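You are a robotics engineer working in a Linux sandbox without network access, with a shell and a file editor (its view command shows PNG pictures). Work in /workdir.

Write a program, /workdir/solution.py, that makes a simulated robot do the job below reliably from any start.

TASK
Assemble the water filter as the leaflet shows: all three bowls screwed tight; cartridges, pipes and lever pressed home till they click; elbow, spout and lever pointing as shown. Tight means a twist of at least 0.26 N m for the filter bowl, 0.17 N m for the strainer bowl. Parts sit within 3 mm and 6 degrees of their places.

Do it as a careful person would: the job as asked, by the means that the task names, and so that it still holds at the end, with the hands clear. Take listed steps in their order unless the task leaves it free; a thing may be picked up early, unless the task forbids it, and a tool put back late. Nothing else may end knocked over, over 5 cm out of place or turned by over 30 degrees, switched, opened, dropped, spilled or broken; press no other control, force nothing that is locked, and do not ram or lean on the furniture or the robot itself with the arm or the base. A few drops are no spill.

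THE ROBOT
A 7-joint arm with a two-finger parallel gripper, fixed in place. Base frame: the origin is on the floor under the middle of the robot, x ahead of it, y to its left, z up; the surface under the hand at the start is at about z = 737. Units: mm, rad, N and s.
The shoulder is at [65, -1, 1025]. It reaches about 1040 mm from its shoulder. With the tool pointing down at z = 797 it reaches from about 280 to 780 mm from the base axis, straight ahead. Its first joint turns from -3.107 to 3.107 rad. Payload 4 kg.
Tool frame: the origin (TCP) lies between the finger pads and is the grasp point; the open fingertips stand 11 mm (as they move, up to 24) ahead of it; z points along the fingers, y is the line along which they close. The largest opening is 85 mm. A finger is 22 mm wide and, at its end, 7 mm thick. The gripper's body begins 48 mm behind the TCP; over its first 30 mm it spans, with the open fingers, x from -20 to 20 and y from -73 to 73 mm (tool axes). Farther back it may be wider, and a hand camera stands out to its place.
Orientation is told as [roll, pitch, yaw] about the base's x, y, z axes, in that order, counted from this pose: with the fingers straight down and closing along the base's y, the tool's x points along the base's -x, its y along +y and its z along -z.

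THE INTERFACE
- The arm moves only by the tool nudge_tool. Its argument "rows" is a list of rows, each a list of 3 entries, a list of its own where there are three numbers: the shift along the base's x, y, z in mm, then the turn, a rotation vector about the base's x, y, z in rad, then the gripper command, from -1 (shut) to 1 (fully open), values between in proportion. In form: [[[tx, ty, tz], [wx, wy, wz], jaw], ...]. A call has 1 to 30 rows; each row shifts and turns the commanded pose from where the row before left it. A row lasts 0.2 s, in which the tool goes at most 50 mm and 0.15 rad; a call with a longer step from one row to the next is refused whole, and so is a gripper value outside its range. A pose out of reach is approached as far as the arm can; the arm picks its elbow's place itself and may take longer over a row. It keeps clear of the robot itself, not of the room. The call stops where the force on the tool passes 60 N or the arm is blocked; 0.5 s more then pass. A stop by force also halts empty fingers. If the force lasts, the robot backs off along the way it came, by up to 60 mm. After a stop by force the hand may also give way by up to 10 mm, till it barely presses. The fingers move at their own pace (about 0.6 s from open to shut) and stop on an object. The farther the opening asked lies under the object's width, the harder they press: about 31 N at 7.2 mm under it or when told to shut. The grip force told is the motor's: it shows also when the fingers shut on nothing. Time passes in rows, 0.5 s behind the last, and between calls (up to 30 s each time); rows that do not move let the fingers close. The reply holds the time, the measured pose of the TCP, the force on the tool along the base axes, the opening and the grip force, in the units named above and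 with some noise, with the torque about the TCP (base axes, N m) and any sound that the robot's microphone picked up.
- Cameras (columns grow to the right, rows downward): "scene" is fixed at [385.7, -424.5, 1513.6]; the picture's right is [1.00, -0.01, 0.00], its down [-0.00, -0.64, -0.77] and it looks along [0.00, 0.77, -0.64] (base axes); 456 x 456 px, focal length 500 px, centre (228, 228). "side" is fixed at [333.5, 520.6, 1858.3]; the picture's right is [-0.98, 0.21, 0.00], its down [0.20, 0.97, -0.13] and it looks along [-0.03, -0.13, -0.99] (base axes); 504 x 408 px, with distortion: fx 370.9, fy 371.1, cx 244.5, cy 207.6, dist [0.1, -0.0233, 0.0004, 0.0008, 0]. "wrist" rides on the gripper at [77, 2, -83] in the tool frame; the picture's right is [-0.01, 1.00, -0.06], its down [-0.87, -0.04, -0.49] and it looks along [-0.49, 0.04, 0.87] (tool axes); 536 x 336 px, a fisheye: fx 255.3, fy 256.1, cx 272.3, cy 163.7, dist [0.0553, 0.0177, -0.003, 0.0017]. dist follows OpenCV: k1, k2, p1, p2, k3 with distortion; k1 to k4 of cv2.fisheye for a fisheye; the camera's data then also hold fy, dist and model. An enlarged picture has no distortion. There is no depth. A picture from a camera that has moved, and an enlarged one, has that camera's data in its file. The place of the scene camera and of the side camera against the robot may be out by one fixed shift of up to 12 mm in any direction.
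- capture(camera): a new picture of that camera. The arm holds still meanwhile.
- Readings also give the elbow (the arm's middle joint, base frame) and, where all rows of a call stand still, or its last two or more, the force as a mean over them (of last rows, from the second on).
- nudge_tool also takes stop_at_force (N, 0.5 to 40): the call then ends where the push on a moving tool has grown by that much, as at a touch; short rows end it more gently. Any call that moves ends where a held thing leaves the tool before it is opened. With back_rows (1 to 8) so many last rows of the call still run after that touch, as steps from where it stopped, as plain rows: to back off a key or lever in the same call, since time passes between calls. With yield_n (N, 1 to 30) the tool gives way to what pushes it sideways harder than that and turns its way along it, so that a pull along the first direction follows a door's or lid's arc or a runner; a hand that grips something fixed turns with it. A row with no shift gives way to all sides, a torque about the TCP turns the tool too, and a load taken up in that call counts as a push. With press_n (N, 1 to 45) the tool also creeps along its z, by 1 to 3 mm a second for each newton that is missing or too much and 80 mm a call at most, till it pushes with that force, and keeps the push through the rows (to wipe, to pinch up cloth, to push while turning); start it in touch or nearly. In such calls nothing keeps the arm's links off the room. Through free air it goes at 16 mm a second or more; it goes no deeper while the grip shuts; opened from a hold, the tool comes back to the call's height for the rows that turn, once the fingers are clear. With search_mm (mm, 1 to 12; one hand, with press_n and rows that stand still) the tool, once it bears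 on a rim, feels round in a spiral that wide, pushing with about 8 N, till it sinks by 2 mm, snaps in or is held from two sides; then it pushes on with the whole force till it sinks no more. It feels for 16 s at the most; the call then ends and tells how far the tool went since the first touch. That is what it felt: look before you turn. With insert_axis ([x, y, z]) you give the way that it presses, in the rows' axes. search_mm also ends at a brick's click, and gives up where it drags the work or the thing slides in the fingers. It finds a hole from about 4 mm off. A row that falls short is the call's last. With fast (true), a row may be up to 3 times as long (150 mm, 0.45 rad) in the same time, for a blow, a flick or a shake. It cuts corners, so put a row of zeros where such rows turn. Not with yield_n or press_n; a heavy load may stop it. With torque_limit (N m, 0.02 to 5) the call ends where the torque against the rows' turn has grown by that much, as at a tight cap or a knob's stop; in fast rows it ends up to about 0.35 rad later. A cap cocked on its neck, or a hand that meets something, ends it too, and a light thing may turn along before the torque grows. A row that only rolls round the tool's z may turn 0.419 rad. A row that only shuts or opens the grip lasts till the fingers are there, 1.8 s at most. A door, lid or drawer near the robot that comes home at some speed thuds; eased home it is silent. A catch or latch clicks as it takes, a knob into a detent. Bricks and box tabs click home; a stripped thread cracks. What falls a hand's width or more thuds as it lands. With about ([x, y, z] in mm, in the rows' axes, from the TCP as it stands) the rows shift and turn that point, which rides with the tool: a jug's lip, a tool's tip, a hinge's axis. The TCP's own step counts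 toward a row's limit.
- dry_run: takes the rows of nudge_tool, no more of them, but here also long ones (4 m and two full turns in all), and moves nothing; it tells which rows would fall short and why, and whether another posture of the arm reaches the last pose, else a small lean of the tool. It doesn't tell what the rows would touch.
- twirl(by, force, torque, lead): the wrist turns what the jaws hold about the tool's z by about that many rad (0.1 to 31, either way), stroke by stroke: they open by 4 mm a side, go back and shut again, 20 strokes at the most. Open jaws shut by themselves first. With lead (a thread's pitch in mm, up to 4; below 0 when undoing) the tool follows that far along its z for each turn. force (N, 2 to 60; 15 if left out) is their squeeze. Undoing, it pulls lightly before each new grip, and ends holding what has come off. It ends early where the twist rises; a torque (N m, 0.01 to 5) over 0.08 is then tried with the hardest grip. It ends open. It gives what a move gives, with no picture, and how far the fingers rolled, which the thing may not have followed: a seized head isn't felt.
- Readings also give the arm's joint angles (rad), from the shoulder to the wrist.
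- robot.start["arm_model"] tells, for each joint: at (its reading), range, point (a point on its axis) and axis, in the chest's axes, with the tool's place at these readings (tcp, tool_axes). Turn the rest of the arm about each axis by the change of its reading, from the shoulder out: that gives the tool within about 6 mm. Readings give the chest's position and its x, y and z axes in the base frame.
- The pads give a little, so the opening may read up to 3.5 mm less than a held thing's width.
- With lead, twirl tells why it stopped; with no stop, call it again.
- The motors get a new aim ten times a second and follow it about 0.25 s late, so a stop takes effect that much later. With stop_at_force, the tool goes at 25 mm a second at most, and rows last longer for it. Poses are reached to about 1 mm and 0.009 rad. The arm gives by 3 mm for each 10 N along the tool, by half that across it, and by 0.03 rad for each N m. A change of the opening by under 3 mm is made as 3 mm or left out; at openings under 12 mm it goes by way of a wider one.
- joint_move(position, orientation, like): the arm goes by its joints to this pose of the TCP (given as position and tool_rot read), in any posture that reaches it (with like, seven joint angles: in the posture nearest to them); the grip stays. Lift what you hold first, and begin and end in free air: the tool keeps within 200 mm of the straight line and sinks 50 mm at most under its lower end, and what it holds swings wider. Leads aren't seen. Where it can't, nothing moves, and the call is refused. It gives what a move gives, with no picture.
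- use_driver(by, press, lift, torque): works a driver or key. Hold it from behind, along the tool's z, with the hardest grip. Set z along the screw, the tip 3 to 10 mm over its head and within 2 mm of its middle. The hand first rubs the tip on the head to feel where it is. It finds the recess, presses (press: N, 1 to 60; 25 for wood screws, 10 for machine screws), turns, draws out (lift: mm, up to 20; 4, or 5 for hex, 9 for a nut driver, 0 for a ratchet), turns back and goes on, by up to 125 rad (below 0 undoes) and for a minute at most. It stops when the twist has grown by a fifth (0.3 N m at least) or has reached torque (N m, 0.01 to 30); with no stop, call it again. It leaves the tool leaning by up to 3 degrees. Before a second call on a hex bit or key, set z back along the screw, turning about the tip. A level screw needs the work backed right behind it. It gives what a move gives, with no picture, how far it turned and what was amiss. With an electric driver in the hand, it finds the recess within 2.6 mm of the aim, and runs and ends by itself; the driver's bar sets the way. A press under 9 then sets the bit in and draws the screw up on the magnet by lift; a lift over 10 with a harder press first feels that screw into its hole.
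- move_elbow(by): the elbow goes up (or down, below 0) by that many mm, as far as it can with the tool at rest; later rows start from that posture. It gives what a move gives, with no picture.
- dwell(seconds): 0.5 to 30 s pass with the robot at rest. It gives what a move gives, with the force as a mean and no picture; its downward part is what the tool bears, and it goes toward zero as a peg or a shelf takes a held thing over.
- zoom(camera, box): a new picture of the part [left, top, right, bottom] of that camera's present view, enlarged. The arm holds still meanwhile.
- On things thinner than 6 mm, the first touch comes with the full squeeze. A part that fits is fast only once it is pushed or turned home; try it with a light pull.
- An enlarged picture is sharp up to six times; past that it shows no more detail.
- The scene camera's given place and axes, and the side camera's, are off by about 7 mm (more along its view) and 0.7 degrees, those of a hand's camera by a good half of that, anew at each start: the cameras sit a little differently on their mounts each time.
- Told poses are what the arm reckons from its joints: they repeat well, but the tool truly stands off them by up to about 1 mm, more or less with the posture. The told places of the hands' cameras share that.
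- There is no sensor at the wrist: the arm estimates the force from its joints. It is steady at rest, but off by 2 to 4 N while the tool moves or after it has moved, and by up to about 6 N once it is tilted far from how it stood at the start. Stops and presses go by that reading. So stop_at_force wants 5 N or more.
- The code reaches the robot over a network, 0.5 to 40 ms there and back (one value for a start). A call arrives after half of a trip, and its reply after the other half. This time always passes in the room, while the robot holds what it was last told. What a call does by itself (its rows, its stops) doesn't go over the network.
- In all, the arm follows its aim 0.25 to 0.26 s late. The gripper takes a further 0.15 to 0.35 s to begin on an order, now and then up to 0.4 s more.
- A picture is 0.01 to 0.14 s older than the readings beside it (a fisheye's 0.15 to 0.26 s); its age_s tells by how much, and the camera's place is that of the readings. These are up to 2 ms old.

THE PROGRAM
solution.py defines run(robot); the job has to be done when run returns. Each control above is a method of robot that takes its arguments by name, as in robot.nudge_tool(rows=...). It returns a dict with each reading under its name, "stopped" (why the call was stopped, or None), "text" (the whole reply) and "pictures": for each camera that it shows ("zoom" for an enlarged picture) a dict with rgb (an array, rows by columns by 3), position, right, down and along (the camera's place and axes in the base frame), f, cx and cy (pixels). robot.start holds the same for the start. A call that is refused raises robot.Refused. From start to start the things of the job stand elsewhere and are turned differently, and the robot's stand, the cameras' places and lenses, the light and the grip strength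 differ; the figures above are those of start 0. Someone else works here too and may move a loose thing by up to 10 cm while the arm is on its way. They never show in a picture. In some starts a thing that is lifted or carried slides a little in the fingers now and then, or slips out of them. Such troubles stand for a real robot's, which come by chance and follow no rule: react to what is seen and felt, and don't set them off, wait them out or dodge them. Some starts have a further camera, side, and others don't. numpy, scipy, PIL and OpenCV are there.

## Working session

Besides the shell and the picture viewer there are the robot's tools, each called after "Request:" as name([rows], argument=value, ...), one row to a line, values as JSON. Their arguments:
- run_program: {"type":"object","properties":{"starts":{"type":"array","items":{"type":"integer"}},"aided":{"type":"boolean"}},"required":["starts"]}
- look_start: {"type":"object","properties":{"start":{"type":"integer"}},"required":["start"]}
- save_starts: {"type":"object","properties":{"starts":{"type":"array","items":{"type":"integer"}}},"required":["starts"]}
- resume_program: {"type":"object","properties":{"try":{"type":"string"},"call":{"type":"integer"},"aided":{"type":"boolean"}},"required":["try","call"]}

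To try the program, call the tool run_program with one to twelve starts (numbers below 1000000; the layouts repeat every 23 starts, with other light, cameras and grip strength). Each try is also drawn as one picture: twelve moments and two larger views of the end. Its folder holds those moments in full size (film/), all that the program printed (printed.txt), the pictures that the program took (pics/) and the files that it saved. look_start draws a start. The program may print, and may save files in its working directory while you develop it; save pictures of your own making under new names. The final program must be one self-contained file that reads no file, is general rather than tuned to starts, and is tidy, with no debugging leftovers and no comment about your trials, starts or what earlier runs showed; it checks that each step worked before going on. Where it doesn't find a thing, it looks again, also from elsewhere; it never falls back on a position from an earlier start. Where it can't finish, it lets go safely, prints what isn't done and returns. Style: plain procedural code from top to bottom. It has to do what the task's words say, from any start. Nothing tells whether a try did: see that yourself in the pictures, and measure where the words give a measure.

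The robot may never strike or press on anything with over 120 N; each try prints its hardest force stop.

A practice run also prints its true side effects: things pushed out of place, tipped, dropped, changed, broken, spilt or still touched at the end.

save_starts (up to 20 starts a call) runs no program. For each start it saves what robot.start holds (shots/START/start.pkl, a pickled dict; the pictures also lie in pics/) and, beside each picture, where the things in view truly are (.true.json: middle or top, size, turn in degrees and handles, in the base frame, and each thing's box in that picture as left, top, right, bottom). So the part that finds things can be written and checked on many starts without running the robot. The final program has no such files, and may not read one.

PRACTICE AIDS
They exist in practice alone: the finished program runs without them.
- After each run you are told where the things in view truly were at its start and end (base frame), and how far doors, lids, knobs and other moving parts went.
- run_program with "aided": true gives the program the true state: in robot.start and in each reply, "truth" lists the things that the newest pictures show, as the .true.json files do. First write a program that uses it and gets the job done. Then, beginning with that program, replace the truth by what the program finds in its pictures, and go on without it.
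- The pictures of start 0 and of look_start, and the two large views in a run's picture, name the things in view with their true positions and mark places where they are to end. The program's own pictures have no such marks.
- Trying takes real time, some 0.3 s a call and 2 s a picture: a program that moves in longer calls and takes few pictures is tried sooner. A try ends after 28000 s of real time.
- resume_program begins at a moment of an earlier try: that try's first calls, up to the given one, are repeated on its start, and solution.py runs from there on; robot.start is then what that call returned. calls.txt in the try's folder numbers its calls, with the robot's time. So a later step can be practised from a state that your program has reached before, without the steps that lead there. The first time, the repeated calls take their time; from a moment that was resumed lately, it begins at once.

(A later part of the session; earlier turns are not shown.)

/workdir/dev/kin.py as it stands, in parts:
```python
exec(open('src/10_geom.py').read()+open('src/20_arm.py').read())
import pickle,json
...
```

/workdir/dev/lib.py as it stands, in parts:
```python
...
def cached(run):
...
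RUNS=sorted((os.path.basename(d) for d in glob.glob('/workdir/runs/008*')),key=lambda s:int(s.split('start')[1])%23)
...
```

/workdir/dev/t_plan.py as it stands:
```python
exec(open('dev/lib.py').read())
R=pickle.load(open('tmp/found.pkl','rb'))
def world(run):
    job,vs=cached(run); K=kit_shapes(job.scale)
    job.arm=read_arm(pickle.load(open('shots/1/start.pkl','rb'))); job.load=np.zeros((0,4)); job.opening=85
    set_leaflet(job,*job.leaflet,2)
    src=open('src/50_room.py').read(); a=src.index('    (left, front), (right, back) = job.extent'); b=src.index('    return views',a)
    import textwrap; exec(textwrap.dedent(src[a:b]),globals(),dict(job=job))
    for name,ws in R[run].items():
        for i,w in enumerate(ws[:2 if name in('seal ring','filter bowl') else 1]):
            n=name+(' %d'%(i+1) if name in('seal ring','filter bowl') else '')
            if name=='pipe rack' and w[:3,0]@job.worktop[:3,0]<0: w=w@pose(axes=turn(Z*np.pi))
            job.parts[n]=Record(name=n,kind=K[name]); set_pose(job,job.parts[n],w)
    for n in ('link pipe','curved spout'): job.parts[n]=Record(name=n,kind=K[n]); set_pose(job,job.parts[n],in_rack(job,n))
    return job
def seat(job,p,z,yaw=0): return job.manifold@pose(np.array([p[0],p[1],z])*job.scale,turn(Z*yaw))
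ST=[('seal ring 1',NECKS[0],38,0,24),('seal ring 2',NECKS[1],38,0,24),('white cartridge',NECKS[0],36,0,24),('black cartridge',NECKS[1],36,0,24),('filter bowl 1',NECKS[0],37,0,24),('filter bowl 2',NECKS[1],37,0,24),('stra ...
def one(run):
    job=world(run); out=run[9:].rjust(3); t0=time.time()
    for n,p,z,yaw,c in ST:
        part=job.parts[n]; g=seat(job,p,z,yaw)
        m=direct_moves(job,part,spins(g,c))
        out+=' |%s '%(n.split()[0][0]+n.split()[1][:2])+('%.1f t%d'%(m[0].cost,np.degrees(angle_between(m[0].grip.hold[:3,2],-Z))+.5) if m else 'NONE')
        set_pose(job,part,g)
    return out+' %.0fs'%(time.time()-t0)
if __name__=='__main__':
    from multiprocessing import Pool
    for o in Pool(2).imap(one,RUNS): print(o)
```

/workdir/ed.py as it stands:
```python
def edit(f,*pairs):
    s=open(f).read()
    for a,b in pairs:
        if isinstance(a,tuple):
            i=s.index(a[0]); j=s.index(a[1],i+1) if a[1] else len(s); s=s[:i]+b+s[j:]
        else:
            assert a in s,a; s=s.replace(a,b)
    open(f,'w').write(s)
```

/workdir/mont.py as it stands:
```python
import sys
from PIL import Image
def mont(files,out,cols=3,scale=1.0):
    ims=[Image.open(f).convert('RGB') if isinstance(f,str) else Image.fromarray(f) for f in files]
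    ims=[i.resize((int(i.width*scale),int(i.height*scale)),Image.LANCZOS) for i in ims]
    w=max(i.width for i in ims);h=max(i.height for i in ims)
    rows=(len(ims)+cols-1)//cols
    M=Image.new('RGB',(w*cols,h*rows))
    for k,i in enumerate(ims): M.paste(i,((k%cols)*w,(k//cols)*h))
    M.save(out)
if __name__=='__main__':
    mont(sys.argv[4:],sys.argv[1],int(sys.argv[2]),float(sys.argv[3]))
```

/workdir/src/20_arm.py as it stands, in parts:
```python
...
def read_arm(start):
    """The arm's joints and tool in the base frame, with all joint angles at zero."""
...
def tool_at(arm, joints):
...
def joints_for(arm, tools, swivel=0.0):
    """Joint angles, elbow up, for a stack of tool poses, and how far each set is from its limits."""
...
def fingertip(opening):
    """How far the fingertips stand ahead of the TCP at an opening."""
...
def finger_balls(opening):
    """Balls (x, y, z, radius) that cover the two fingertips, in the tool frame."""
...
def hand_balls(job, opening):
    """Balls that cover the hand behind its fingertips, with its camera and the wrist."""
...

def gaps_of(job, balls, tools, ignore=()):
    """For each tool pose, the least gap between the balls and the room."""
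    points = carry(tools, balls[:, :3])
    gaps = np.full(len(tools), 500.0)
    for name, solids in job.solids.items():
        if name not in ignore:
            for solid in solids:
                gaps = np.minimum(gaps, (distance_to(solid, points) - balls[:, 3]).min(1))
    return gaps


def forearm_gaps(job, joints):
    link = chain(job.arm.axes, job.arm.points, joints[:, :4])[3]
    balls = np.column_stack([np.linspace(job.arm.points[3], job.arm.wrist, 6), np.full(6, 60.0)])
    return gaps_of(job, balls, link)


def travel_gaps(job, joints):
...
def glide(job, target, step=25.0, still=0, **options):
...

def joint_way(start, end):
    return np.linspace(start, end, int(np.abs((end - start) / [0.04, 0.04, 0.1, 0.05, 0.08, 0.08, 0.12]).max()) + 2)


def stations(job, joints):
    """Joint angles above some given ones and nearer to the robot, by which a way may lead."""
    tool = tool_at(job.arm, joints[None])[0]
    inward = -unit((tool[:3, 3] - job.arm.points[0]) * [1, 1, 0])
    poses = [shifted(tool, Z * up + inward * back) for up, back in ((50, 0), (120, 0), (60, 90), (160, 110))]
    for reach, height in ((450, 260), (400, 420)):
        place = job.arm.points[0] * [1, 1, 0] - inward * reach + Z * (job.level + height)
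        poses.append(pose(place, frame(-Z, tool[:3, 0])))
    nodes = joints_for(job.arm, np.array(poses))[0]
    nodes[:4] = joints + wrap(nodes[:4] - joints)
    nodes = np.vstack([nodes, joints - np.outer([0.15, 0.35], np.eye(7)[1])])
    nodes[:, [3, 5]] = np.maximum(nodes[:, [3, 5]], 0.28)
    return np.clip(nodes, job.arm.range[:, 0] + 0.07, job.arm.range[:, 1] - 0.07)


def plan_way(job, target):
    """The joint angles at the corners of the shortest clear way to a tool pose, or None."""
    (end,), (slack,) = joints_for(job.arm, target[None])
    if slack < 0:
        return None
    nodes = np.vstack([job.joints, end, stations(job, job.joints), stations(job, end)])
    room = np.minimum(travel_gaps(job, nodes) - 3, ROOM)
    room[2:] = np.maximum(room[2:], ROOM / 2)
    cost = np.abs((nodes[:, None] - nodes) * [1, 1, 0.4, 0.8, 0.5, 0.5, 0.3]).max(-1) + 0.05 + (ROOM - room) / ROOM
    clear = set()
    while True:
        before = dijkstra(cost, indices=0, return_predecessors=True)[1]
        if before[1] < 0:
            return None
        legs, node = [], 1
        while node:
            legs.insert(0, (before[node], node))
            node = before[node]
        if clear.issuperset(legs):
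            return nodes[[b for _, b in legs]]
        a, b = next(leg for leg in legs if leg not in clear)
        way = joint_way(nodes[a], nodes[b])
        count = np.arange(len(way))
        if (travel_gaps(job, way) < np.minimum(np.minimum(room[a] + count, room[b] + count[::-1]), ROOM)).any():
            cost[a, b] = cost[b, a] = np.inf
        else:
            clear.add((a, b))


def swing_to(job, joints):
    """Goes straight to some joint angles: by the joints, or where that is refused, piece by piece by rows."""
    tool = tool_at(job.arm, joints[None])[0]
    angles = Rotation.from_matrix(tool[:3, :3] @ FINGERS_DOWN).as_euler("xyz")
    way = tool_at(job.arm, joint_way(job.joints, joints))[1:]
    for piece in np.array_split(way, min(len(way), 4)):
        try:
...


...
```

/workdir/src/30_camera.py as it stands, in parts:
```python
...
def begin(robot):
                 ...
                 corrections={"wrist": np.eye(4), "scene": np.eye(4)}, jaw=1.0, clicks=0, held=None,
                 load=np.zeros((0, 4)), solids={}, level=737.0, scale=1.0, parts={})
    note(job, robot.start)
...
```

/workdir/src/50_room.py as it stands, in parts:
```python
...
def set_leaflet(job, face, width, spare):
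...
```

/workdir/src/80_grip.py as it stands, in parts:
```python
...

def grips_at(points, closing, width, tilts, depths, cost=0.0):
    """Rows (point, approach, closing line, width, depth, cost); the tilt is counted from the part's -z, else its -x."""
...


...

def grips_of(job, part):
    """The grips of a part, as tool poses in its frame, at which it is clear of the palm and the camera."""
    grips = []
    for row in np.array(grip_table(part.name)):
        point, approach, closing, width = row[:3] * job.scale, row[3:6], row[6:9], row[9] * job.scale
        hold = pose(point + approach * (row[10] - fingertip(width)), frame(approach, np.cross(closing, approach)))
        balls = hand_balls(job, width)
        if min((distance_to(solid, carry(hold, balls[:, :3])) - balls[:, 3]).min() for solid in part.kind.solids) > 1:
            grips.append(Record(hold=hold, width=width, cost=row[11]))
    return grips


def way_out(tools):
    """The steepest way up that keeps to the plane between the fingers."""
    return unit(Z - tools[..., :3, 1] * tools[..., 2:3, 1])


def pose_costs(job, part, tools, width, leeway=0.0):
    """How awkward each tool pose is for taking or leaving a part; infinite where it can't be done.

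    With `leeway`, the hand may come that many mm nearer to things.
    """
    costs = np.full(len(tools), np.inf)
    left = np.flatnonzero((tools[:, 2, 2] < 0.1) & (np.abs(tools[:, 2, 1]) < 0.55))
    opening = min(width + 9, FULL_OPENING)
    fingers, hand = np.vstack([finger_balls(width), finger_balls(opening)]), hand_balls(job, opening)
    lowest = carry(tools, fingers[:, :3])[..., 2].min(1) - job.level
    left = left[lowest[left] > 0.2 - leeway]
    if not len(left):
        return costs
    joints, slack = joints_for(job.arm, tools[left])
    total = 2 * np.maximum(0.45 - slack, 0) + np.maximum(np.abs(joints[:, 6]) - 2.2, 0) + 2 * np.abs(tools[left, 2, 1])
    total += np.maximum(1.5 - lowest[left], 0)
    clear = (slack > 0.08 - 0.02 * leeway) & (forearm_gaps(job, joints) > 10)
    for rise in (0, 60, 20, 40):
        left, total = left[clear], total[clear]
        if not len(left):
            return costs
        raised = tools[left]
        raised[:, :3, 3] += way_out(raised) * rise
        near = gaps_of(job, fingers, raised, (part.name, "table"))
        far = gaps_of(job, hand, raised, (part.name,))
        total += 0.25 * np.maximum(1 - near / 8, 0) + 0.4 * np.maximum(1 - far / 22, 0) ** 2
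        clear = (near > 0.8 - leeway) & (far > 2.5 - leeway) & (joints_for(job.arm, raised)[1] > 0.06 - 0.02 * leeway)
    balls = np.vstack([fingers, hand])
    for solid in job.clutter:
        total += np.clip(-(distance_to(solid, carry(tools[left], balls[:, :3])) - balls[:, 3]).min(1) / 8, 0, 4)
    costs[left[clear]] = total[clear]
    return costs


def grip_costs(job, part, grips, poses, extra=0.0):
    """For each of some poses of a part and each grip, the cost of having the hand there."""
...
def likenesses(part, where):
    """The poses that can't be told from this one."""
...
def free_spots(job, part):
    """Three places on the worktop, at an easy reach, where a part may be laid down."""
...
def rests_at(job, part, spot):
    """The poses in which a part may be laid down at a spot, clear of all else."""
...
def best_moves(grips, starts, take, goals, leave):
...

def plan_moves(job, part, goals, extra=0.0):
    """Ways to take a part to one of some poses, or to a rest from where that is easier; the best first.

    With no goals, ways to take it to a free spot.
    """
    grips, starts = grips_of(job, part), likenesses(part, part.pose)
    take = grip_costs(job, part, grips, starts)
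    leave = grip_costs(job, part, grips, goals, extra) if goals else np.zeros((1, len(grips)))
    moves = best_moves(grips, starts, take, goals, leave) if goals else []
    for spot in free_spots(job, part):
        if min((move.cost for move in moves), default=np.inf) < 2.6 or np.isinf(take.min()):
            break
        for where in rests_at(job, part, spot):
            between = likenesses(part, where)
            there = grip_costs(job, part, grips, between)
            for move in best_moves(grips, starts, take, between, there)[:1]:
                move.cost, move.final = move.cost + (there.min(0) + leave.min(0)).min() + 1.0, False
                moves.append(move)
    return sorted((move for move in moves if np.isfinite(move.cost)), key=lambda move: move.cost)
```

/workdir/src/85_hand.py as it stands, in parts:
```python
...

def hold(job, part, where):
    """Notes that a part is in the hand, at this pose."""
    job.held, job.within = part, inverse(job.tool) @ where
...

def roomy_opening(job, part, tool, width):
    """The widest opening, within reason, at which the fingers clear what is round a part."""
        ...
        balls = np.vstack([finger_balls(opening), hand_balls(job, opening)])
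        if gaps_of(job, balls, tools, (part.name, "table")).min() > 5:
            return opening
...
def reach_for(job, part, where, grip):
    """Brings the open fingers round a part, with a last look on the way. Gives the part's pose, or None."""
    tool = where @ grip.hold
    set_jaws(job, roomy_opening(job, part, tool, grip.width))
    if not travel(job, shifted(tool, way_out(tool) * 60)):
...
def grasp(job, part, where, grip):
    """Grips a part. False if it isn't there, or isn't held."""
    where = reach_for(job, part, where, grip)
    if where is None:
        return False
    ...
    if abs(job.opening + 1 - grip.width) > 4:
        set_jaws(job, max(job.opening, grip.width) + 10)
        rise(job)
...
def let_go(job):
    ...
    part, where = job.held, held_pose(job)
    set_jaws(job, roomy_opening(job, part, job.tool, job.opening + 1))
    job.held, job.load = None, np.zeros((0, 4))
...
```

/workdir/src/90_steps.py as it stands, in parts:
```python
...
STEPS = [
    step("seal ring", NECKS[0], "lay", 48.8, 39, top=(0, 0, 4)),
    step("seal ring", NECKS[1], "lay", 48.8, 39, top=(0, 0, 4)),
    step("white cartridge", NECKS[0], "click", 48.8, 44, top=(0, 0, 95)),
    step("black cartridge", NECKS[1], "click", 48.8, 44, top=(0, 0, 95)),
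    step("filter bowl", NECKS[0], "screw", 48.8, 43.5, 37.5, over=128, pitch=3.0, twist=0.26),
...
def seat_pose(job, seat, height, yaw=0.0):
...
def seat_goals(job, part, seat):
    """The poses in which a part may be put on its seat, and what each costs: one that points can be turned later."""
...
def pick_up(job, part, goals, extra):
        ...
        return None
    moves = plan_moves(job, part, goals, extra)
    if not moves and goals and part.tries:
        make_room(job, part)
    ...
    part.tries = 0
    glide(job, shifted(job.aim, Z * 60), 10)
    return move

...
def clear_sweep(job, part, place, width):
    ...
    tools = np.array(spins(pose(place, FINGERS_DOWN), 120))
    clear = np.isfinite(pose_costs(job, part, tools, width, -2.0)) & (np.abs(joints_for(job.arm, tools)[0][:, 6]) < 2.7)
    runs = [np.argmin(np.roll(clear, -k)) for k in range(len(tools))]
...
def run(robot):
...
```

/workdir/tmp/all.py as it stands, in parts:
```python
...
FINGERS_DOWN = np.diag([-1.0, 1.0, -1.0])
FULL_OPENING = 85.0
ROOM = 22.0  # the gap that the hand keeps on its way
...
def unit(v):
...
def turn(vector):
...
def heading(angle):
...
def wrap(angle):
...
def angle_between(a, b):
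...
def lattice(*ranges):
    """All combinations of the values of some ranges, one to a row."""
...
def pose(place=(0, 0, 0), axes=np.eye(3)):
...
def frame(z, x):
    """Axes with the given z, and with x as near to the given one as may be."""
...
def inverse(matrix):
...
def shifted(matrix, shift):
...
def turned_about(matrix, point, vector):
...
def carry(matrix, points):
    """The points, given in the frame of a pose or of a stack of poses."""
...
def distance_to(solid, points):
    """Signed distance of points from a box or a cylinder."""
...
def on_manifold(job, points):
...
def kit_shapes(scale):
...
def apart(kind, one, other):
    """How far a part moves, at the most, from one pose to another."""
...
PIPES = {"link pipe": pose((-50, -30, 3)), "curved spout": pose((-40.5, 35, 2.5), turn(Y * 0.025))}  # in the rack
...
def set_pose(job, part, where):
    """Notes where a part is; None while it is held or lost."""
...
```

```bash
cd /workdir && python3 - <<'E'
exec(open('ed.py').read())
edit('src/80_grip.py',
(("def grips_at(","def grips_of("),'''def grips_at(points, closing, width, tilts, depths, cost=0.0, round_about=None):
    """Rows (point, approach, closing line, width, depth, cost); the tilt is counted from the part's -z, else its -x.

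    On a round piece, the grips are also rolled a little about its axis.
    """
    first = -X if closing[2] else -Z
    rolls = [0 * Z] if round_about is None else np.outer([0, -0.22, 0.22, -0.44, 0.44], round_about)
    return [[*point, *(turn(roll) @ turn(closing * np.radians(tilt)) @ first), *(turn(roll) @ closing * side), width, depth,
             cost + (max(depths) - depth) / 12 + abs(tilt) / 200 + np.linalg.norm(roll)]
            for point in points for roll in rolls for tilt in tilts for depth in depths for side in (-1, 1)]


def grip_table(name):
    fan, both_ways = range(0, 181, 15), range(-180, 180, 15)
    if "ring" in name:
        return grips_at([Z * 2], Y, 56.2, [0, 12, 24], [1.5, 4])
    if "cartridge" in name:
        return grips_at([Z * 22, Z * 48, Z * 62, Z * 76], Y, 31.2, fan, [5, 9, 13])
    if "filter bowl" in name:
        return grips_at([Z * 30, Z * 54, Z * 70, Z * 86], Y, 53.4, fan, [10, 17])
    if "strainer bowl" in name:
        return grips_at([Z * 30, Z * 40], Y, 36.6, fan, [6, 10, 14]) + grips_at([Z * 27], Z, 54, [0], [8], 1.0)
    if "gauze" in name:
        return grips_at([Z * 14, Z * 32], Y, 19.6, fan, [1, 4, 7]) + grips_at([Z * 22], Z, 44, [0], [5], 1.0)
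    if "link" in name:
        return (grips_at([Z * 58], Y, 12, range(-45, 46, 15), [6, 9], 0.0, X)
                + grips_at([Z * 38], X, 68, both_ways, [1, 4], 1.0) + grips_at([Z * 58], Z, 12, both_ways, [1, 4], 1.0))
    if "elbow" in name:
        return (grips_at([Z * 46], Y, 18, range(-45, 46, 15), [9], 0.0, Z)
                + grips_at([(14.1, 0, 46)], X, 46.2, both_ways, [0, 3, 6], 0.3)
                + grips_at([Z * 12, Z * 22], X, 11.6, both_ways, [-1, 2, 4], 0.8, Z)
                + grips_at([(29, 0, 46)], Z, 10.6, both_ways, [-1, 2, 5], 0.8, X))
    if "lever" in name:
        return (grips_at([Z * 12], Y, 23.8, both_ways, [3, 7], 0.0, Z)
                + grips_at([(13.9, 0, 16)], X, 51.6, both_ways, [3, 8], 1.0))
    return (grips_at([(2, 0, 122)], Y, 12, range(-30, 91, 15), [14]) + grips_at([Z * 70], X, 12, both_ways, [1, 4], 1.0)
            + grips_at([(33, 0, 152)], Z, 12, both_ways, [1, 4], 1.5))


'''),
(("def grips_of(","def way_out("),'''def grips_of(job, part):
    """The grips of a part, as tool poses in its frame, at which it is clear of the palm and the camera."""
    if not hasattr(part.kind, "grips"):
        part.kind.grips = []
        for row in np.array(grip_table(part.name)):
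            point, approach, closing, width = row[:3] * job.scale, row[3:6], row[6:9], row[9] * job.scale
            hold = pose(point + approach * (row[10] - fingertip(width)), frame(approach, np.cross(closing, approach)))
            balls = np.vstack([hand_balls(job, width), finger_balls(width + 5)])
            if min((distance_to(solid, carry(hold, balls[:, :3])) - balls[:, 3]).min() for solid in part.kind.solids) > 1:
                part.kind.grips.append(Record(hold=hold, width=width, cost=row[11]))
    return part.kind.grips


'''),
(("def plan_moves(",None),'''def plan_moves(job, part, goals, extra=0.0):
    """Ways to take a part to one of some poses, or to a rest from where that is easier; the best first.

    With no goals, ways to take it to a free spot.
    """
    grips, starts = grips_of(job, part), likenesses(part, part.pose)
    take = grip_costs(job, part, grips, starts)
    leave = grip_costs(job, part, grips, goals, extra) if goals else np.zeros((1, len(grips)))
    useful = np.flatnonzero(np.isfinite(take.min(0)) | np.isfinite(leave.min(0)))
    grips, take, leave = [grips[k] for k in useful], take[:, useful], leave[:, useful]
    moves = best_moves(grips, starts, take, goals, leave) if goals else []
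    for spot in free_spots(job, part):
        if min((move.cost for move in moves), default=np.inf) < 2.6 or np.isinf(take).all():
            break
        for where in rests_at(job, part, spot):
            between = likenesses(part, where)
            there = grip_costs(job, part, grips, between)
            for move in best_moves(grips, starts, take, between, there)[:1]:
                move.cost, move.final = move.cost + (there.min(0) + leave.min(0)).min() + 1.0, False
                moves.append(move)
    return sorted((move for move in moves if np.isfinite(move.cost)), key=lambda move: move.cost)


'''),
(("def pose_costs(","def grip_costs("),'''def pose_costs(job, part, tools, width, leeway=0.0):
    """How awkward each tool pose is for taking or leaving a part; infinite where it can't be done.

    With `leeway`, the hand may come that many mm nearer to things.
    """
    costs = np.full(len(tools), np.inf)
    opening = min(width + 9, FULL_OPENING)
    fingers, hand = np.vstack([finger_balls(width), finger_balls(opening)]), hand_balls(job, opening)
    lowest = carry(tools, fingers[:, :3])[..., 2].min(1) - job.level
    left = np.flatnonzero((tools[:, 2, 2] < 0.1) & (np.abs(tools[:, 2, 1]) < 0.55) & (lowest > 0.2 - leeway))
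    if not len(left):
        return costs
    joints, slack = joints_for(job.arm, tools[left])
    total = 2 * np.maximum(0.45 - slack, 0) + np.maximum(np.abs(joints[:, 6]) - 2.2, 0) + 2 * np.abs(tools[left, 2, 1])
    total += np.maximum(1.5 - lowest[left], 0)
    clear = (slack > 0.08 - 0.02 * leeway) & (forearm_gaps(job, joints) > 10 - 2 * leeway)
    for rise in (0, 60, 20, 40):
        left, total = left[clear], total[clear]
        if not len(left):
            return costs
        raised = tools[left]
        raised[:, :3, 3] += way_out(raised) * rise
        near = gaps_of(job, fingers, raised, (part.name, "table"))
        far = gaps_of(job, hand, raised, (part.name,))
        total += 0.25 * np.maximum(1 - near / 8, 0) + 0.4 * np.maximum(1 - far / 22, 0) ** 2
        total += np.maximum(1.5 - near, 0) + 0.5 * np.maximum(4 - far, 0)
        clear = (near > 0.3 - leeway) & (far > 1 - leeway) & (joints_for(job.arm, raised)[1] > 0.06 - 0.02 * leeway)
    balls = np.vstack([fingers, hand])
    for solid in job.clutter:
        total += np.clip(-(distance_to(solid, carry(tools[left], balls[:, :3])) - balls[:, 3]).min(1) / 8, 0, 4)
    costs[left[clear]] = total[clear]
    return costs


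'''))
edit('src/90_steps.py',("width, -2.0)) &","width, -3.5)) &"))
edit('src/20_arm.py',(("def gaps_of(","def forearm_gaps"),'''def gaps_of(job, balls, tools, ignore=()):
    """For each tool pose, the least gap between the balls and the room; wide gaps aren't told apart."""
    middle = balls[:, :3].mean(0)
    reach = (np.linalg.norm(balls[:, :3] - middle, axis=1) + balls[:, 3]).max()
    points, middles = carry(tools, balls[:, :3]), carry(tools, [middle])[:, 0]
    gaps = np.full(len(tools), 2 * ROOM)
    for name, solids in job.solids.items():
        for solid in [] if name in ignore else solids:
            near = distance_to(solid, middles) - reach < gaps
            if near.any():
                gaps[near] = np.minimum(gaps[near], (distance_to(solid, points[near]) - balls[:, 3]).min(1))
    return gaps


'''))
open('dev/t_plan.py','w').write('''exec(open('dev/lib.py').read())
import textwrap
R=pickle.load(open('tmp/found.pkl','rb'))
def world(run):
    job=pickle.load(open('/workdir/tmp/cache.pkl','rb'))[run]; job.kinds=K=kit_shapes(job.scale)
    job.arm=read_arm(pickle.load(open('shots/1/start.pkl','rb'))); job.load=np.zeros((0,4)); job.opening=85; job.parts={}; job.solids={}
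    set_leaflet(job,*job.leaflet,2)
    src=open('src/50_room.py').read(); a=src.index('    (left, front), (right, back) = job.extent'); b=src.index('    return views',a)
    exec(textwrap.dedent(src[a:b]),globals(),dict(job=job))
    set_manifold(job,job.manifold)
    for n in PIPES: job.parts[n]=Record(name=n,kind=K[n],racked=True,seated=False)
    for name,ws in R[run].items():
        for i,w in enumerate(ws[:2 if name in('seal ring','filter bowl') else 1]):
            n=name+(' %d'%(i+1) if name in('seal ring','filter bowl') else '')
            if name=='pipe rack' and w[:3,0]@job.worktop[:3,0]<0: w=w@pose(axes=turn(Z*np.pi))
            if name not in PIPES: job.parts[n]=Record(name=n,kind=K[name],racked=False,seated=False); note_lead(job,job.parts[n],w)
    return job
def one(run):
    job=world(run); out=run[9:].rjust(3); t0=time.time()
    for seat in STEPS:
        part=[p for p in job.parts.values() if seat.kind in p.name and not p.seated][0]; n=part.name
        m=plan_moves(job,part,*seat_goals(job,part,seat))
        out+='|%s '%(n.split()[0][0]+n.split()[1][:1])+('%.1f%s'%(m[0].cost,'' if m[0].final else 'v')+(' w%d'%m[0].grip.width if seat.yaws else '') if m else 'NONE')
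        set_pose(job,part,seat_pose(job,seat,seat.home,(seat.yaws or [0])[0])); part.seated=True
    return out+' %.0fs'%(time.time()-t0)
if __name__=='__main__':
    from multiprocessing import Pool
    for o in Pool(2).imap(one,RUNS): print(o)
''')
E
OMP_NUM_THREADS=1 python3 dev/t_plan.py
```

```text
 23|sr 0.2|sr 0.2|wc 1.2|bc 0.7|fb 2.0v|fb 0.6|sg 0.3|sb 1.3|lp 1.3 w12|ie 2.3 w46|tl 0.7 w24|cs 0.0 w12 40s
  1|sr 0.1|sr 0.2|wc 0.9|bc 1.1|fb 0.9|fb 1.5|sg 0.1|sb 0.5|lp 0.9 w12|ie 4.7v w11|tl 0.8 w24|cs 0.0 w12 41s
  2|sr 0.1|sr 0.1|wc 0.8|bc 1.1|fb 0.4|fb 1.6|sg 0.1|sb 0.3|lp 0.9 w12|ie NONE|tl 0.1 w24|cs 1.9 w12 36s
  3|sr 0.1|sr 0.1|wc 0.8|bc 0.9|fb 2.6v|fb 0.4|sg 0.1|sb 1.3|lp 1.3 w11|ie 2.0 w45|tl 0.6 w23|cs 2.0 w11 44s
  4|sr 0.3|sr 0.3|wc 1.0|bc NONE|fb 0.8|fb 0.2|sg 0.1|sb 5.4v|lp 1.3 w64|ie NONE|tl 0.2 w22|cs 0.1 w11 44s
  5|sr 0.2|sr 0.2|wc 0.8|bc 0.8|fb 2.1|fb 0.9|sg 0.1|sb 1.5|lp 1.1 w12|ie 2.3 w46|tl 0.4 w24|cs 0.1 w12 38s
  6|sr 0.1|sr 0.1|wc 1.3|bc 2.2v|fb 0.5|fb 0.4|sg 0.1|sb 2.1|lp 0.9 w12|ie 6.0v w11|tl 0.5 w24|cs 0.2 w12 43s
 30|sr 0.1|sr 0.2|wc 0.7|bc 0.7|fb 1.4|fb 0.3|sg 0.1|sb 2.3|lp 0.7 w12|ie 3.1 w48|tl 0.7 w24|cs 0.0 w12 41s
  8|sr 0.2|sr 0.2|wc 0.5|bc 1.7|fb 0.9|fb 1.7|sg 0.1|sb 2.4|lp 0.7 w12|ie NONE|tl 0.1 w25|cs 0.0 w12 38s
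  9|sr 0.2|sr 0.2|wc 1.3|bc 2.3|fb 0.3|fb 1.8|sg 0.2|sb 0.6|lp 1.4 w11|ie NONE|tl 0.2 w23|cs 0.1 w11 37s
 10|sr 0.1|sr 0.2|wc 1.7|bc 0.8|fb 2.4v|fb 1.0|sg 0.1|sb 1.5|lp 1.3 w66|ie 3.9v w45|tl 0.2 w23|cs 0.0 w11 40s
 11|sr 0.2|sr 0.2|wc 0.7|bc 1.2|fb 1.6|fb 1.8v|sg 0.1|sb 1.3|lp 0.8 w12|ie 2.4 w48|tl NONE|cs 0.4 w12 39s
```

```bash
cd /workdir && cat > dev/t_why.py <<'E'
exec(open('dev/t_plan.py').read().split("def one")[0])
def why(job,part,seat):
    G=grips_of(job,part); L=likenesses(part,part.pose); take=grip_costs(job,part,G,L).min(0); leave=grip_costs(job,part,G,*seat_goals(job,part,seat)).min(0)
    w=inverse(job.worktop)@part.pose; q=carry(inverse(job.worktop),part.last)
    print(part.name,'r=%.0f'%np.hypot(*part.last[:2]),'x=%.0f wall=%.0f z=%.0f'%(q[0]-job.extent[:,0].mean(),job.extent[1,1]-q[1],q[2]),'zaxis',w[:3,2],'flip',job.manifold[:3,0]@job.worktop[:3,0]<0,'take',np.isfinite(take).sum(),take.min().round(1),'leave',sorted({(round(g.width),round(np.degrees(angle_between(g.hold[:3,2],-Z))/15)*15) for g,l in zip(G,leave) if np.isfinite(l) and g.width>40}))
    if np.isinf(take.min()):
        S=job.solids
        for k in S:
            job.solids={a:b for a,b in S.items() if a!=k}; c=grip_costs(job,part,G,L).min()
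            if np.isfinite(c): print('   without',k,c.round(1))
        job.solids=S
    else: print('   take',sorted({(round(g.width),round(np.degrees(angle_between(g.hold[:3,2],-Z))/15)*15) for g,l in zip(G,take) if np.isfinite(l) and g.width>40}))
if __name__=='__main__':
  for a in sys.argv[1:]:
    r,k=map(int,a.split(':')); job=world(RUNS[r])
    for i,seat in enumerate(STEPS[:k+1]):
        part=[p for p in job.parts.values() if seat.kind in p.name and not p.seated][0]
        if i==k: why(job,part,seat)
        set_pose(job,part,seat_pose(job,seat,seat.home,(seat.yaws or [0])[0])); part.seated=True
E
OMP_NUM_THREADS=1 python3 dev/t_why.py 2:9 4:9 8:9 9:9 6:9 4:3 4:7 11:10
```

```text
inlet elbow r=836 x=257 wall=113 z=8 zaxis [-0.52 -0.85  0.08] flip False take 0 inf leave [(48, 0), (48, 15), (48, 30), (48, 45), (48, 60), (48, 75), (48, 90)]
   without leaflet 0.7
   without curved spout 3.7
inlet elbow r=847 x=266 wall=71 z=8 zaxis [-0.56 -0.82  0.08] flip False take 0 inf leave [(43, 0), (43, 15), (43, 30), (43, 45), (43, 60), (43, 75), (43, 90)]
   without leaflet 0.7
inlet elbow r=794 x=260 wall=110 z=9 zaxis [-0.99 -0.14  0.08] flip False take 0 inf leave [(50, 0), (50, 15), (50, 30), (50, 45), (50, 60), (50, 75), (50, 90)]
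   without leaflet 0.4
   without curved spout 1.5
inlet elbow r=833 x=287 wall=100 z=8 zaxis [-0.95 -0.3   0.08] flip False take 0 inf leave [(46, 0), (46, 15), (46, 30), (46, 45), (46, 60), (46, 75), (46, 90)]
   without leaflet 0.4
   without curved spout 1.4
inlet elbow r=799 x=452 wall=231 z=8 zaxis [ 0.4  -0.91  0.08] flip False take 3 1.9 leave [(47, 0), (47, 15), (47, 30), (47, 45), (47, 60), (47, 75), (47, 90)]
   take []
black cartridge r=722 x=-255 wall=92 z=15 zaxis [-0.7  -0.72  0.  ] flip False take 0 inf leave []
   without leaflet 0.3
   without filter bowl 2 0.4
strainer bowl r=890 x=375 wall=91 z=18 zaxis [-0.16 -0.99  0.  ] flip False take 2 3.3 leave []
   take []
tap lever r=886 x=321 wall=84 z=17 zaxis [ 0. -0.  1.] flip False take 0 inf leave [(54, 0), (54, 15), (54, 30), (54, 45), (54, 60), (54, 75)]
   without leaflet 1.5
   without curved spout 0.2
```

```bash
cd /workdir && cat > tmp/d1.py <<'E'
exec(open('/workdir/dev/lib.py').read())
ims=[]
for r,tag in ((2,'inlet elbow'),(4,'inlet elbow'),(4,'black cartridge')):
    job,vs=cached(RUNS[r]); 
    S=[v for v in vs if v.tag=='survey']; ims+=[S[0 if 'black' in tag else -1].rgb]
    if r==2: ims+=[v.rgb for v in vs if v.tag=='manifold'][-1:]
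ims=[cv2.resize(i,(400,400)) for i in ims]
Image.fromarray(np.hstack(ims)).save('/workdir/tmp/m.png')
E
OMP_NUM_THREADS=1 python3 tmp/d1.py; ls shots/ shots/4/pics; python3 -c "
from PIL import Image
a=Image.open('runs/016_start1/film/09_1125s.png'); print(a.size); a.save('tmp/m2.png')"
```

```text
shots/:
0
1
10
11
2
23
24
25
26
3
4
46
47
48
5
6
69
7
70
8
9
92

shots/4/pics:
000_scene.json
000_scene.png
000_scene.true.json
000_side.json
000_side.png
000_side.true.json
000_wrist.json
000_wrist.png
000_wrist.true.json
(640, 400)
```

View /workdir/tmp/m.png

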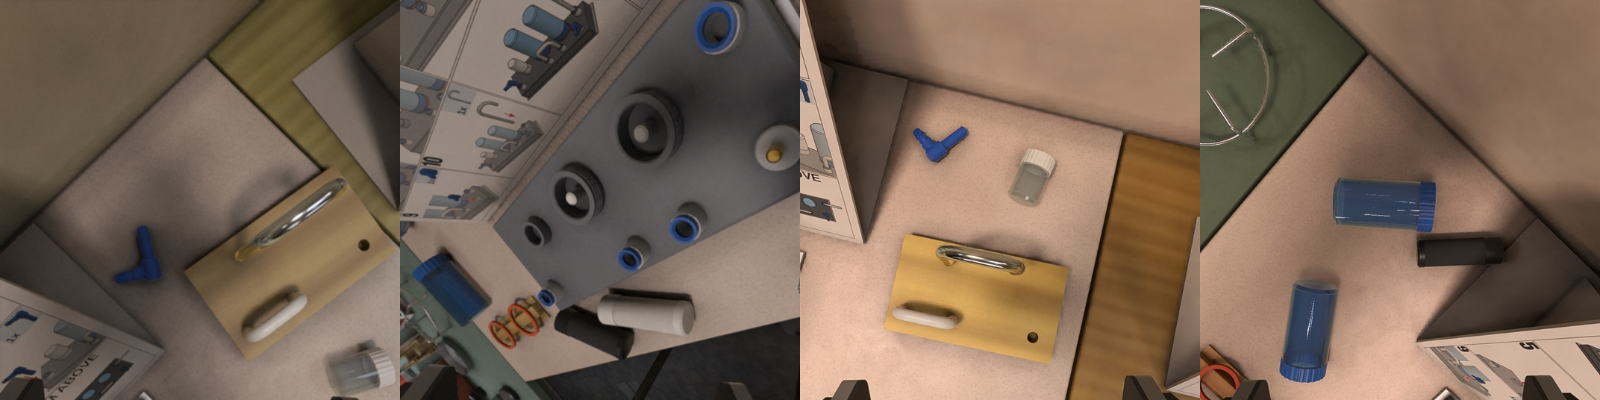

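View /workdir/tmp/m2.png

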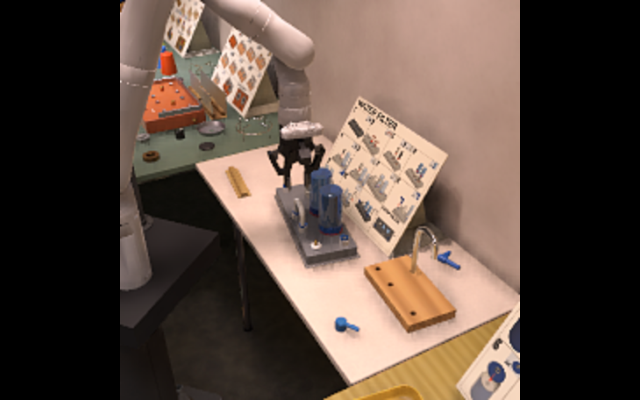

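```bash
cd /workdir && cat > tmp/d1.py <<'E'
exec(open('dev/t_why.py').read().split("if __name__")[0])
for r,k in ((2,9),(4,9),(8,9),(9,9),(11,10),(1,9)):
    job=world(RUNS[r])
    for i,seat in enumerate(STEPS[:k+1]):
        part=[p for p in job.parts.values() if seat.kind in p.name and not p.seated][0]
        if i<k: set_pose(job,part,seat_pose(job,seat,seat.home,(seat.yaws or [0])[0])); part.seated=True
    W=job.worktop[:3,:3]
    print('layout',r,'base at',carry(inverse(job.worktop),[65,0,0])[:2]-[job.extent[:,0].mean(),job.extent[1,1]],'leaflet edge',(carry(inverse(job.worktop)@job.leaflet[0],X*.505*job.leaflet[1])[:2]-[job.extent[:,0].mean(),job.extent[1,1]]), 'barb',(W.T@part.pose[:3,0])[:2])
    # any orientation about the head point
    pt=carry(part.pose,Z*(46 if k==9 else 12)*job.scale); out=[]
    for tx in np.arange(-.8,.81,.1):
      for ty in np.arange(-.2,1.01,.1):
        z=W@unit([tx,ty,-1])
        out+=[(tx,ty,a,pose(pt-z*19,frame(z,W@heading(a)))) for a in np.arange(24)*np.pi/12]
    T=np.array([o[3] for o in out]); j,s=joints_for(job.arm,T); g=np.minimum(gaps_of(job,hand_balls(job,28),T,(part.name,'table')),forearm_gaps(job,j))
    c=pose_costs(job,part,np.array([shifted(t,Z*6) for t in T]),18)
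    ok=(s>.08)&(g>1); print('  static ok',ok.sum(),'with way out',np.isfinite(c).sum(),'max gap',g[s>.08].max().round())
    for i in np.argsort(-g*(s>.08))[:3]: print('    ',np.round(out[i][:3],2),g[i].round(),s[i].round(2),c[i].round(1))
    print('   x headings ok',sorted({round(np.degrees(out[i][2])) for i in np.flatnonzero(ok)}), 'roll',np.sort(np.abs(T[ok,2,1]))[[0,ok.sum()//2]] if ok.any() else '')
E
OMP_NUM_THREADS=1 python3 tmp/d1.py
```

```text
layout 2 base at [ -51.42 -826.15] leaflet edge [ 207.59 -194.4 ] barb [-0.86  0.52]
  static ok 120 with way out 62 max gap 15.0
     [-0.1   0.2   3.67] 15.0 0.1 1.7
     [-0.1  0.6  5.5] 12.0 0.43 inf
     [-0.1   0.3   3.67] 12.0 0.35 1.4
   x headings ok [15, 30, 45, 90, 105, 120, 135, 150, 165, 180, 195, 210, 225, 240, 270, 285, 300, 315, 330, 345] roll [0.02 0.39]
layout 4 base at [-107.18 -760.93] leaflet edge [ 214.38 -200.23] barb [-0.82  0.57]
  static ok 21 with way out 9 max gap 12.0
     [-0.2   0.4   0.79] 12.0 0.32 2.1
     [-0.2   0.4   1.05] 8.0 0.32 2.1
     [-0.2   0.4   0.52] 8.0 0.32 inf
   x headings ok [15, 30, 45, 60, 75, 90, 105, 120, 210, 225, 240] roll [0.03 0.39]
layout 8 base at [ -74.58 -761.55] leaflet edge [ 209.32 -200.21] barb [-0.14  0.99]
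  static ok 13 with way out 9 max gap 8.0
     [-0.3   0.2   0.79] 8.0 0.21 3.3
     [-0.1   0.1   3.67] 6.0 0.3 1.8
     [-0.   0.4  3.4] 6.0 0.45 3.2
   x headings ok [30, 45, 60, 195, 210] roll [0.14 0.27]
layout 9 base at [-116.4  -754.27] leaflet edge [ 220.75 -186.27] barb [-0.3   0.95]
  static ok 17 with way out 5 max gap 13.0
     [-0.1   0.2   0.79] 13.0 0.12 inf
     [-0.1   0.2   0.52] 9.0 0.12 inf
     [-0.1   0.2   3.67] 9.0 0.12 inf
   x headings ok [15, 30, 45, 60, 210, 240] roll [0.12 0.21]
layout 11 base at [-141.01 -764.08] leaflet edge [ 216.14 -197.95] barb [0.01 1.  ]
  static ok 34 with way out 15 max gap 15.0
     [0.3  0.2  1.05] 15.0 0.28 1.0
     [0.3  0.2  4.45] 15.0 0.17 3.8
     [0.3  0.3  4.45] 12.0 0.2 2.7
   x headings ok [0, 45, 60, 75, 225, 240, 255, 270, 285, 330] roll [0.02 0.25]
layout 1 base at [  -4.67 -741.05] leaflet edge [ 206.68 -186.87] barb [-0.39  0.92]
  static ok 125 with way out 85 max gap 22.0
     [-0.3   0.2   0.52] 22.0 0.35 1.0
     [-0.2   0.2   0.52] 22.0 0.5 0.8
     [-0.4   0.2   2.36] 22.0 0.15 inf
   x headings ok [0, 15, 30, 45, 60, 75, 90, 105, 120, 135, 150, 165, 180, 195, 210, 225, 255, 300, 315, 330, 345] roll [0.  0.2]
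```

```bash
cd /workdir && python3 - <<'E'
exec(open('ed.py').read())
edit('src/20_arm.py',
(("def joint_way(","    clear = set()"),'''def joint_way(start, end):
    return np.linspace(start, end, int(np.abs((end - start) / [0.02, 0.02, 0.05, 0.025, 0.04, 0.04, 0.08]).max()) + 2)


def stations(job, joints, scattered):
    """Joint angles above some given ones and nearer to the robot, by which a way may lead."""
    tool = tool_at(job.arm, joints[None])[0]
    inward = -unit((tool[:3, 3] - job.arm.points[0]) * [1, 1, 0])
    poses = [shifted(tool, Z * up + inward * back) for up, back in ((50, 0), (120, 0), (60, 90), (160, 110))]
    for up in np.linspace(10, 220, scattered):
        shift, vector = job.chance.normal(size=(2, 3)) * (up + 30)
        poses.append(shifted(turned_about(tool, tool[:3, 3], vector / 900), Z * up + shift / 7 + inward * up / 5))
    for reach, height in ((450, 260), (400, 420)):
        place = job.arm.points[0] * [1, 1, 0] - inward * reach + Z * (job.level + height)
        poses.append(pose(place, frame(-Z, tool[:3, 0])))
    nodes = joints_for(job.arm, np.array(poses))[0]
    nodes[:-2] = joints + wrap(nodes[:-2] - joints)
    nodes = np.vstack([nodes, joints - np.outer([0.15, 0.35], np.eye(7)[1])])
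    nodes[:, [3, 5]] = np.maximum(nodes[:, [3, 5]], 0.28)
    return np.clip(nodes, job.arm.range[:, 0] + 0.07, job.arm.range[:, 1] - 0.07)


def plan_way(job, target):
    """The joint angles at the corners of a clear way to a tool pose, or None. A narrow way is the second choice."""
    (end,), (slack,) = joints_for(job.arm, target[None])
    for scattered, least in ((0, ROOM / 2), (40, 4.0)) if slack >= 0 else ():
        nodes = np.vstack([job.joints, end, stations(job, job.joints, scattered), stations(job, end, scattered)])
        room = np.minimum(travel_gaps(job, nodes) - 2, ROOM)
        kept = (room >= least) | (np.arange(len(nodes)) < 2)
        way = shortest_way(job, nodes[kept], room[kept], least / 25)
        if way is not None:
            return way
    return None


def shortest_way(job, nodes, room, widening):
    """The nodes of the shortest way from the first to the second, with at least each node's room round it."""
    cost = np.abs((nodes[:, None] - nodes) * [1, 1, 0.4, 0.8, 0.5, 0.5, 0.3]).max(-1) + 0.05 + (ROOM - room) / ROOM
'''),
(("    clear = set()","def swing_to("),'''    clear = set()
    for _ in range(400):
        before = dijkstra(cost, indices=0, return_predecessors=True)[1]
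        if before[1] < 0:
            break
        legs, node = [], 1
        while node:
            legs.insert(0, (before[node], node))
            node = before[node]
        if clear.issuperset(legs):
            return nodes[[b for _, b in legs]]
        a, b = next(leg for leg in legs if leg not in clear)
        way = joint_way(nodes[a], nodes[b])
        grown = widening * np.arange(len(way))
        if (travel_gaps(job, way) < np.minimum(np.minimum(room[a] + grown, room[b] + grown[::-1]), ROOM)).any():
            cost[a, b] = cost[b, a] = np.inf
        else:
            clear.add((a, b))
    return None


'''),
("way = tool_at(job.arm, joint_way(job.joints, joints))[1:]","way = tool_at(job.arm, joint_way(job.joints, joints))[:0:-2][::-1]"))
edit('src/30_camera.py',("scale=1.0, parts={})","scale=1.0, parts={}, chance=np.random.default_rng(0))"))
edit('src/80_grip.py',
('''        return (grips_at([Z * 12], Y, 23.8, both_ways, [3, 7], 0.0, Z)
                + grips_at([(13.9, 0, 16)], X, 51.6, both_ways, [3, 8], 1.0))
''','''        hub = [grips_at([Z * 12], turn(Z * aside) @ Y, 23.8, both_ways, [3, 7], abs(aside)) for aside in np.arange(-4, 5) / 4]
        return sum(hub, grips_at([(13.9, 0, 16)], X, 51.6, both_ways, [3, 8], 1.0))
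'''),
("first = -X if closing[2] else -Z","first = -X if closing[2] > 0.5 else -Z"),
(("def grips_of(","def way_out("),'''def clears_part(job, kind, hold, opening):
    """Whether the hand, at a pose in a part's frame, is clear of that part."""
    balls = np.vstack([hand_balls(job, opening), finger_balls(opening)])
    return min((distance_to(solid, carry(hold, balls[:, :3])) - balls[:, 3]).min() for solid in kind.solids) > 1


def grips_of(job, part):
    """The grips of a part. `hold` is the tool's pose in the part's frame, `point` lies between the pads."""
    if not hasattr(part.kind, "grips"):
        part.kind.grips = []
        for row in np.array(grip_table(part.name)):
            point, approach, closing, width = row[:3] * job.scale, row[3:6], row[6:9], row[9] * job.scale
            hold = pose(point + approach * (row[10] - fingertip(width)), frame(approach, np.cross(closing, approach)))
            if clears_part(job, part.kind, hold, width + 4):
                part.kind.grips.append(Record(hold=hold, point=point, width=width, cost=row[11], askew=None))
    return part.kind.grips


def grips_for_corner(job, part):
    """More grips for a part in a tight place: at finer tilts, and begun askew, so that the fingers turn it straight."""
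    grips, up = [], part.pose[2, :3]
    for grip in grips_of(job, part):
        if part.kind.round or grip.hold[:3, 2] @ up < -0.7:
            for tilt, skew in lattice((-1, 2), (-5, 6) if grip.width < 14 and abs(up[2]) < 0.5 else (0, 1)) * [0.087, 0.14]:
                hold = turned_about(grip.hold, grip.point, grip.hold[:3, 1] * tilt)
                askew = Record(hold=turned_about(hold, grip.point, up * skew), cost=grip.cost + 3 * abs(skew),
                               width=grip.width / np.cos(skew) + 22 * np.tan(abs(skew)))
                if clears_part(job, part.kind, askew.hold, askew.width + 8):
                    grips.append(Record(hold=hold, width=grip.width, cost=grip.cost, askew=askew))
    return grips


'''),
('''    grips, starts = grips_of(job, part), likenesses(part, part.pose)
    take = grip_costs(job, part, grips, starts)
''','''    grips, starts = grips_of(job, part), likenesses(part, part.pose)
    take = grip_costs(job, part, grips, starts)
    if take.min() > 1.8:
        more = grips_for_corner(job, part)
        costs = grip_costs(job, part, [grip.askew for grip in more], starts)
        best = np.argsort(costs.min(0))[:30]
        grips, take = grips + [more[k] for k in best], np.hstack([take, costs[:, best]])
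'''))
edit('src/85_hand.py',
("def roomy_opening(job, part, tool, width):","def roomy_opening(job, part, where, tool, width):"),
('(part.name, "table")).min() > 5:','(part.name, "table")).min() > 5 and clears_part(job, part.kind, inverse(where) @ tool, opening):'),
("roomy_opening(job, part, tool, grip.width)","roomy_opening(job, part, where, tool, grip.width)"),
("roomy_opening(job, part, job.tool,","roomy_opening(job, part, where, job.tool,"),
("    where = reach_for(job, part, where, grip)\n","    begun = grip.askew or grip\n    where = reach_for(job, part, where, begun)\n"),
("max(job.opening, grip.width) + 10","max(job.opening, begun.width) + 8"),
("    hold(job, part, where)\n    job.grip","    hold(job, part, where @ begun.hold @ inverse(grip.hold))\n    job.grip"))
edit('dev/t_plan.py',("job.solids={}","job.solids={}; job.chance=np.random.default_rng(0)"),
("        set_pose(job,part,seat_pose","""        if m:
            T=m[0].start@(m[0].grip.askew or m[0].grip).hold; job.opening=roomy_opening(job,part,m[0].start,T,(m[0].grip.askew or m[0].grip).width); job.load=np.zeros((0,4))
            H=pose(on_manifold(job,300*Z)*[.9,.9,1],FINGERS_DOWN); job.joints=joints_for(job.arm,H[None])[0][0]
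            if plan_way(job,shifted(T,way_out(T)*60)) is None: out+=' NOWAY'
            job.tool=T; hold(job,part,T@inverse(m[0].grip.hold)); job.opening=m[0].grip.width; job.joints=joints_for(job.arm,shifted(T,way_out(T)*60)[None])[0][0]
            if plan_way(job,shifted(m[0].goal@m[0].grip.hold,Z*(24+m[0].final*(seat.over-seat.rest_at)*job.scale))) is None: out+=' NOBACK'
        set_pose(job,part,seat_pose"""))
edit('src/90_steps.py',("    glide(job, shifted(job.aim, Z * 60), 10)\n    return move","    glide(job, shifted(job.aim, (Z if racked else way_out(job.tool)) * 60), 10)\n    return move"),
("    moves = plan_moves(job, part, goals, extra)\n","    moves, racked = plan_moves(job, part, goals, extra), part.racked\n"))
edit('src/80_grip.py',("[6, 9], 0.0, X)","[6, 9])"))
edit('src/90_steps.py',("(Z if racked else way_out(job.tool)) * 60), 10)","way_out(job.tool) * 60), 10)"),("moves, racked = plan_moves(job, part, goals, extra), part.racked","moves = plan_moves(job, part, goals, extra)"))
E
OMP_NUM_THREADS=1 python3 dev/t_plan.py | sed 's/|sr [0-9.]*//g; s/|sg [0-9.]*//'
```

```text
 23|wc 1.2|bc 0.7|fb 2.0v|fb 0.6|sb 1.3|lp 1.3 w12|ie 2.3 w46|tl 0.7 w24|cs 0.0 w12 52s
  1|wc 0.9|bc 1.1|fb 0.9|fb 1.5|sb 0.5|lp 0.9 w12|ie 4.7v w11|tl 0.8 w24|cs 0.0 w12 56s
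  2|wc 0.8|bc 1.1|fb 0.4|fb 1.6|sb 0.3|lp 0.9 w12|ie 6.6v w11|tl 0.1 w24|cs 1.9 w12 56s
  3|wc 0.8|bc 0.9|fb 2.6v|fb 0.4|sb 1.3|lp 1.6 w11|ie 2.0 w45|tl 0.6 w23|cs 2.0 w11 55s
  4|wc 1.0|bc 7.6|fb 0.8|fb 0.2|sb 5.4v|lp 1.3 w64|ie 6.5v w10|tl 0.2 w22|cs 0.1 w11 79s
  5|wc 0.8|bc 0.8|fb 2.1|fb 0.9|sb 1.5|lp 1.1 w12|ie 2.3 w46|tl 0.4 w24|cs 0.1 w12 52s
  6|wc 1.3|bc 2.2v|fb 0.5|fb 0.4|sb 2.1|lp 0.9 w12|ie 5.6v w10|tl 0.5 w24|cs 0.2 w12 69s
 30|wc 0.7|bc 0.7|fb 1.4|fb 0.3|sb 2.3|lp 0.7 w12|ie 3.1 w48|tl 0.7 w24|cs 0.0 w12 62s
  8|wc 0.5|bc 1.7|fb 0.9|fb 1.7|sb 2.4|lp 0.7 w12|ie 5.3v w12|tl 0.1 w25|cs 0.0 w12 69s
  9|wc 1.3|bc 2.3|fb 0.3|fb 1.8|sb 0.6|lp 1.5 w11|ie 4.8v w11|tl 0.2 w23|cs 0.1 w11 63s
 10|wc 1.7|bc 0.8|fb 2.4v|fb 1.0|sb 1.5|lp 1.3 w66|ie 3.9v w45|tl 0.2 w23|cs 0.0 w11 58s
 11|wc 0.7|bc 1.2|fb 1.6|fb 1.8v|sb 1.3|lp 0.8 w12|ie 2.4 w48|tl 3.5 w24|cs 0.4 w12 67s
```

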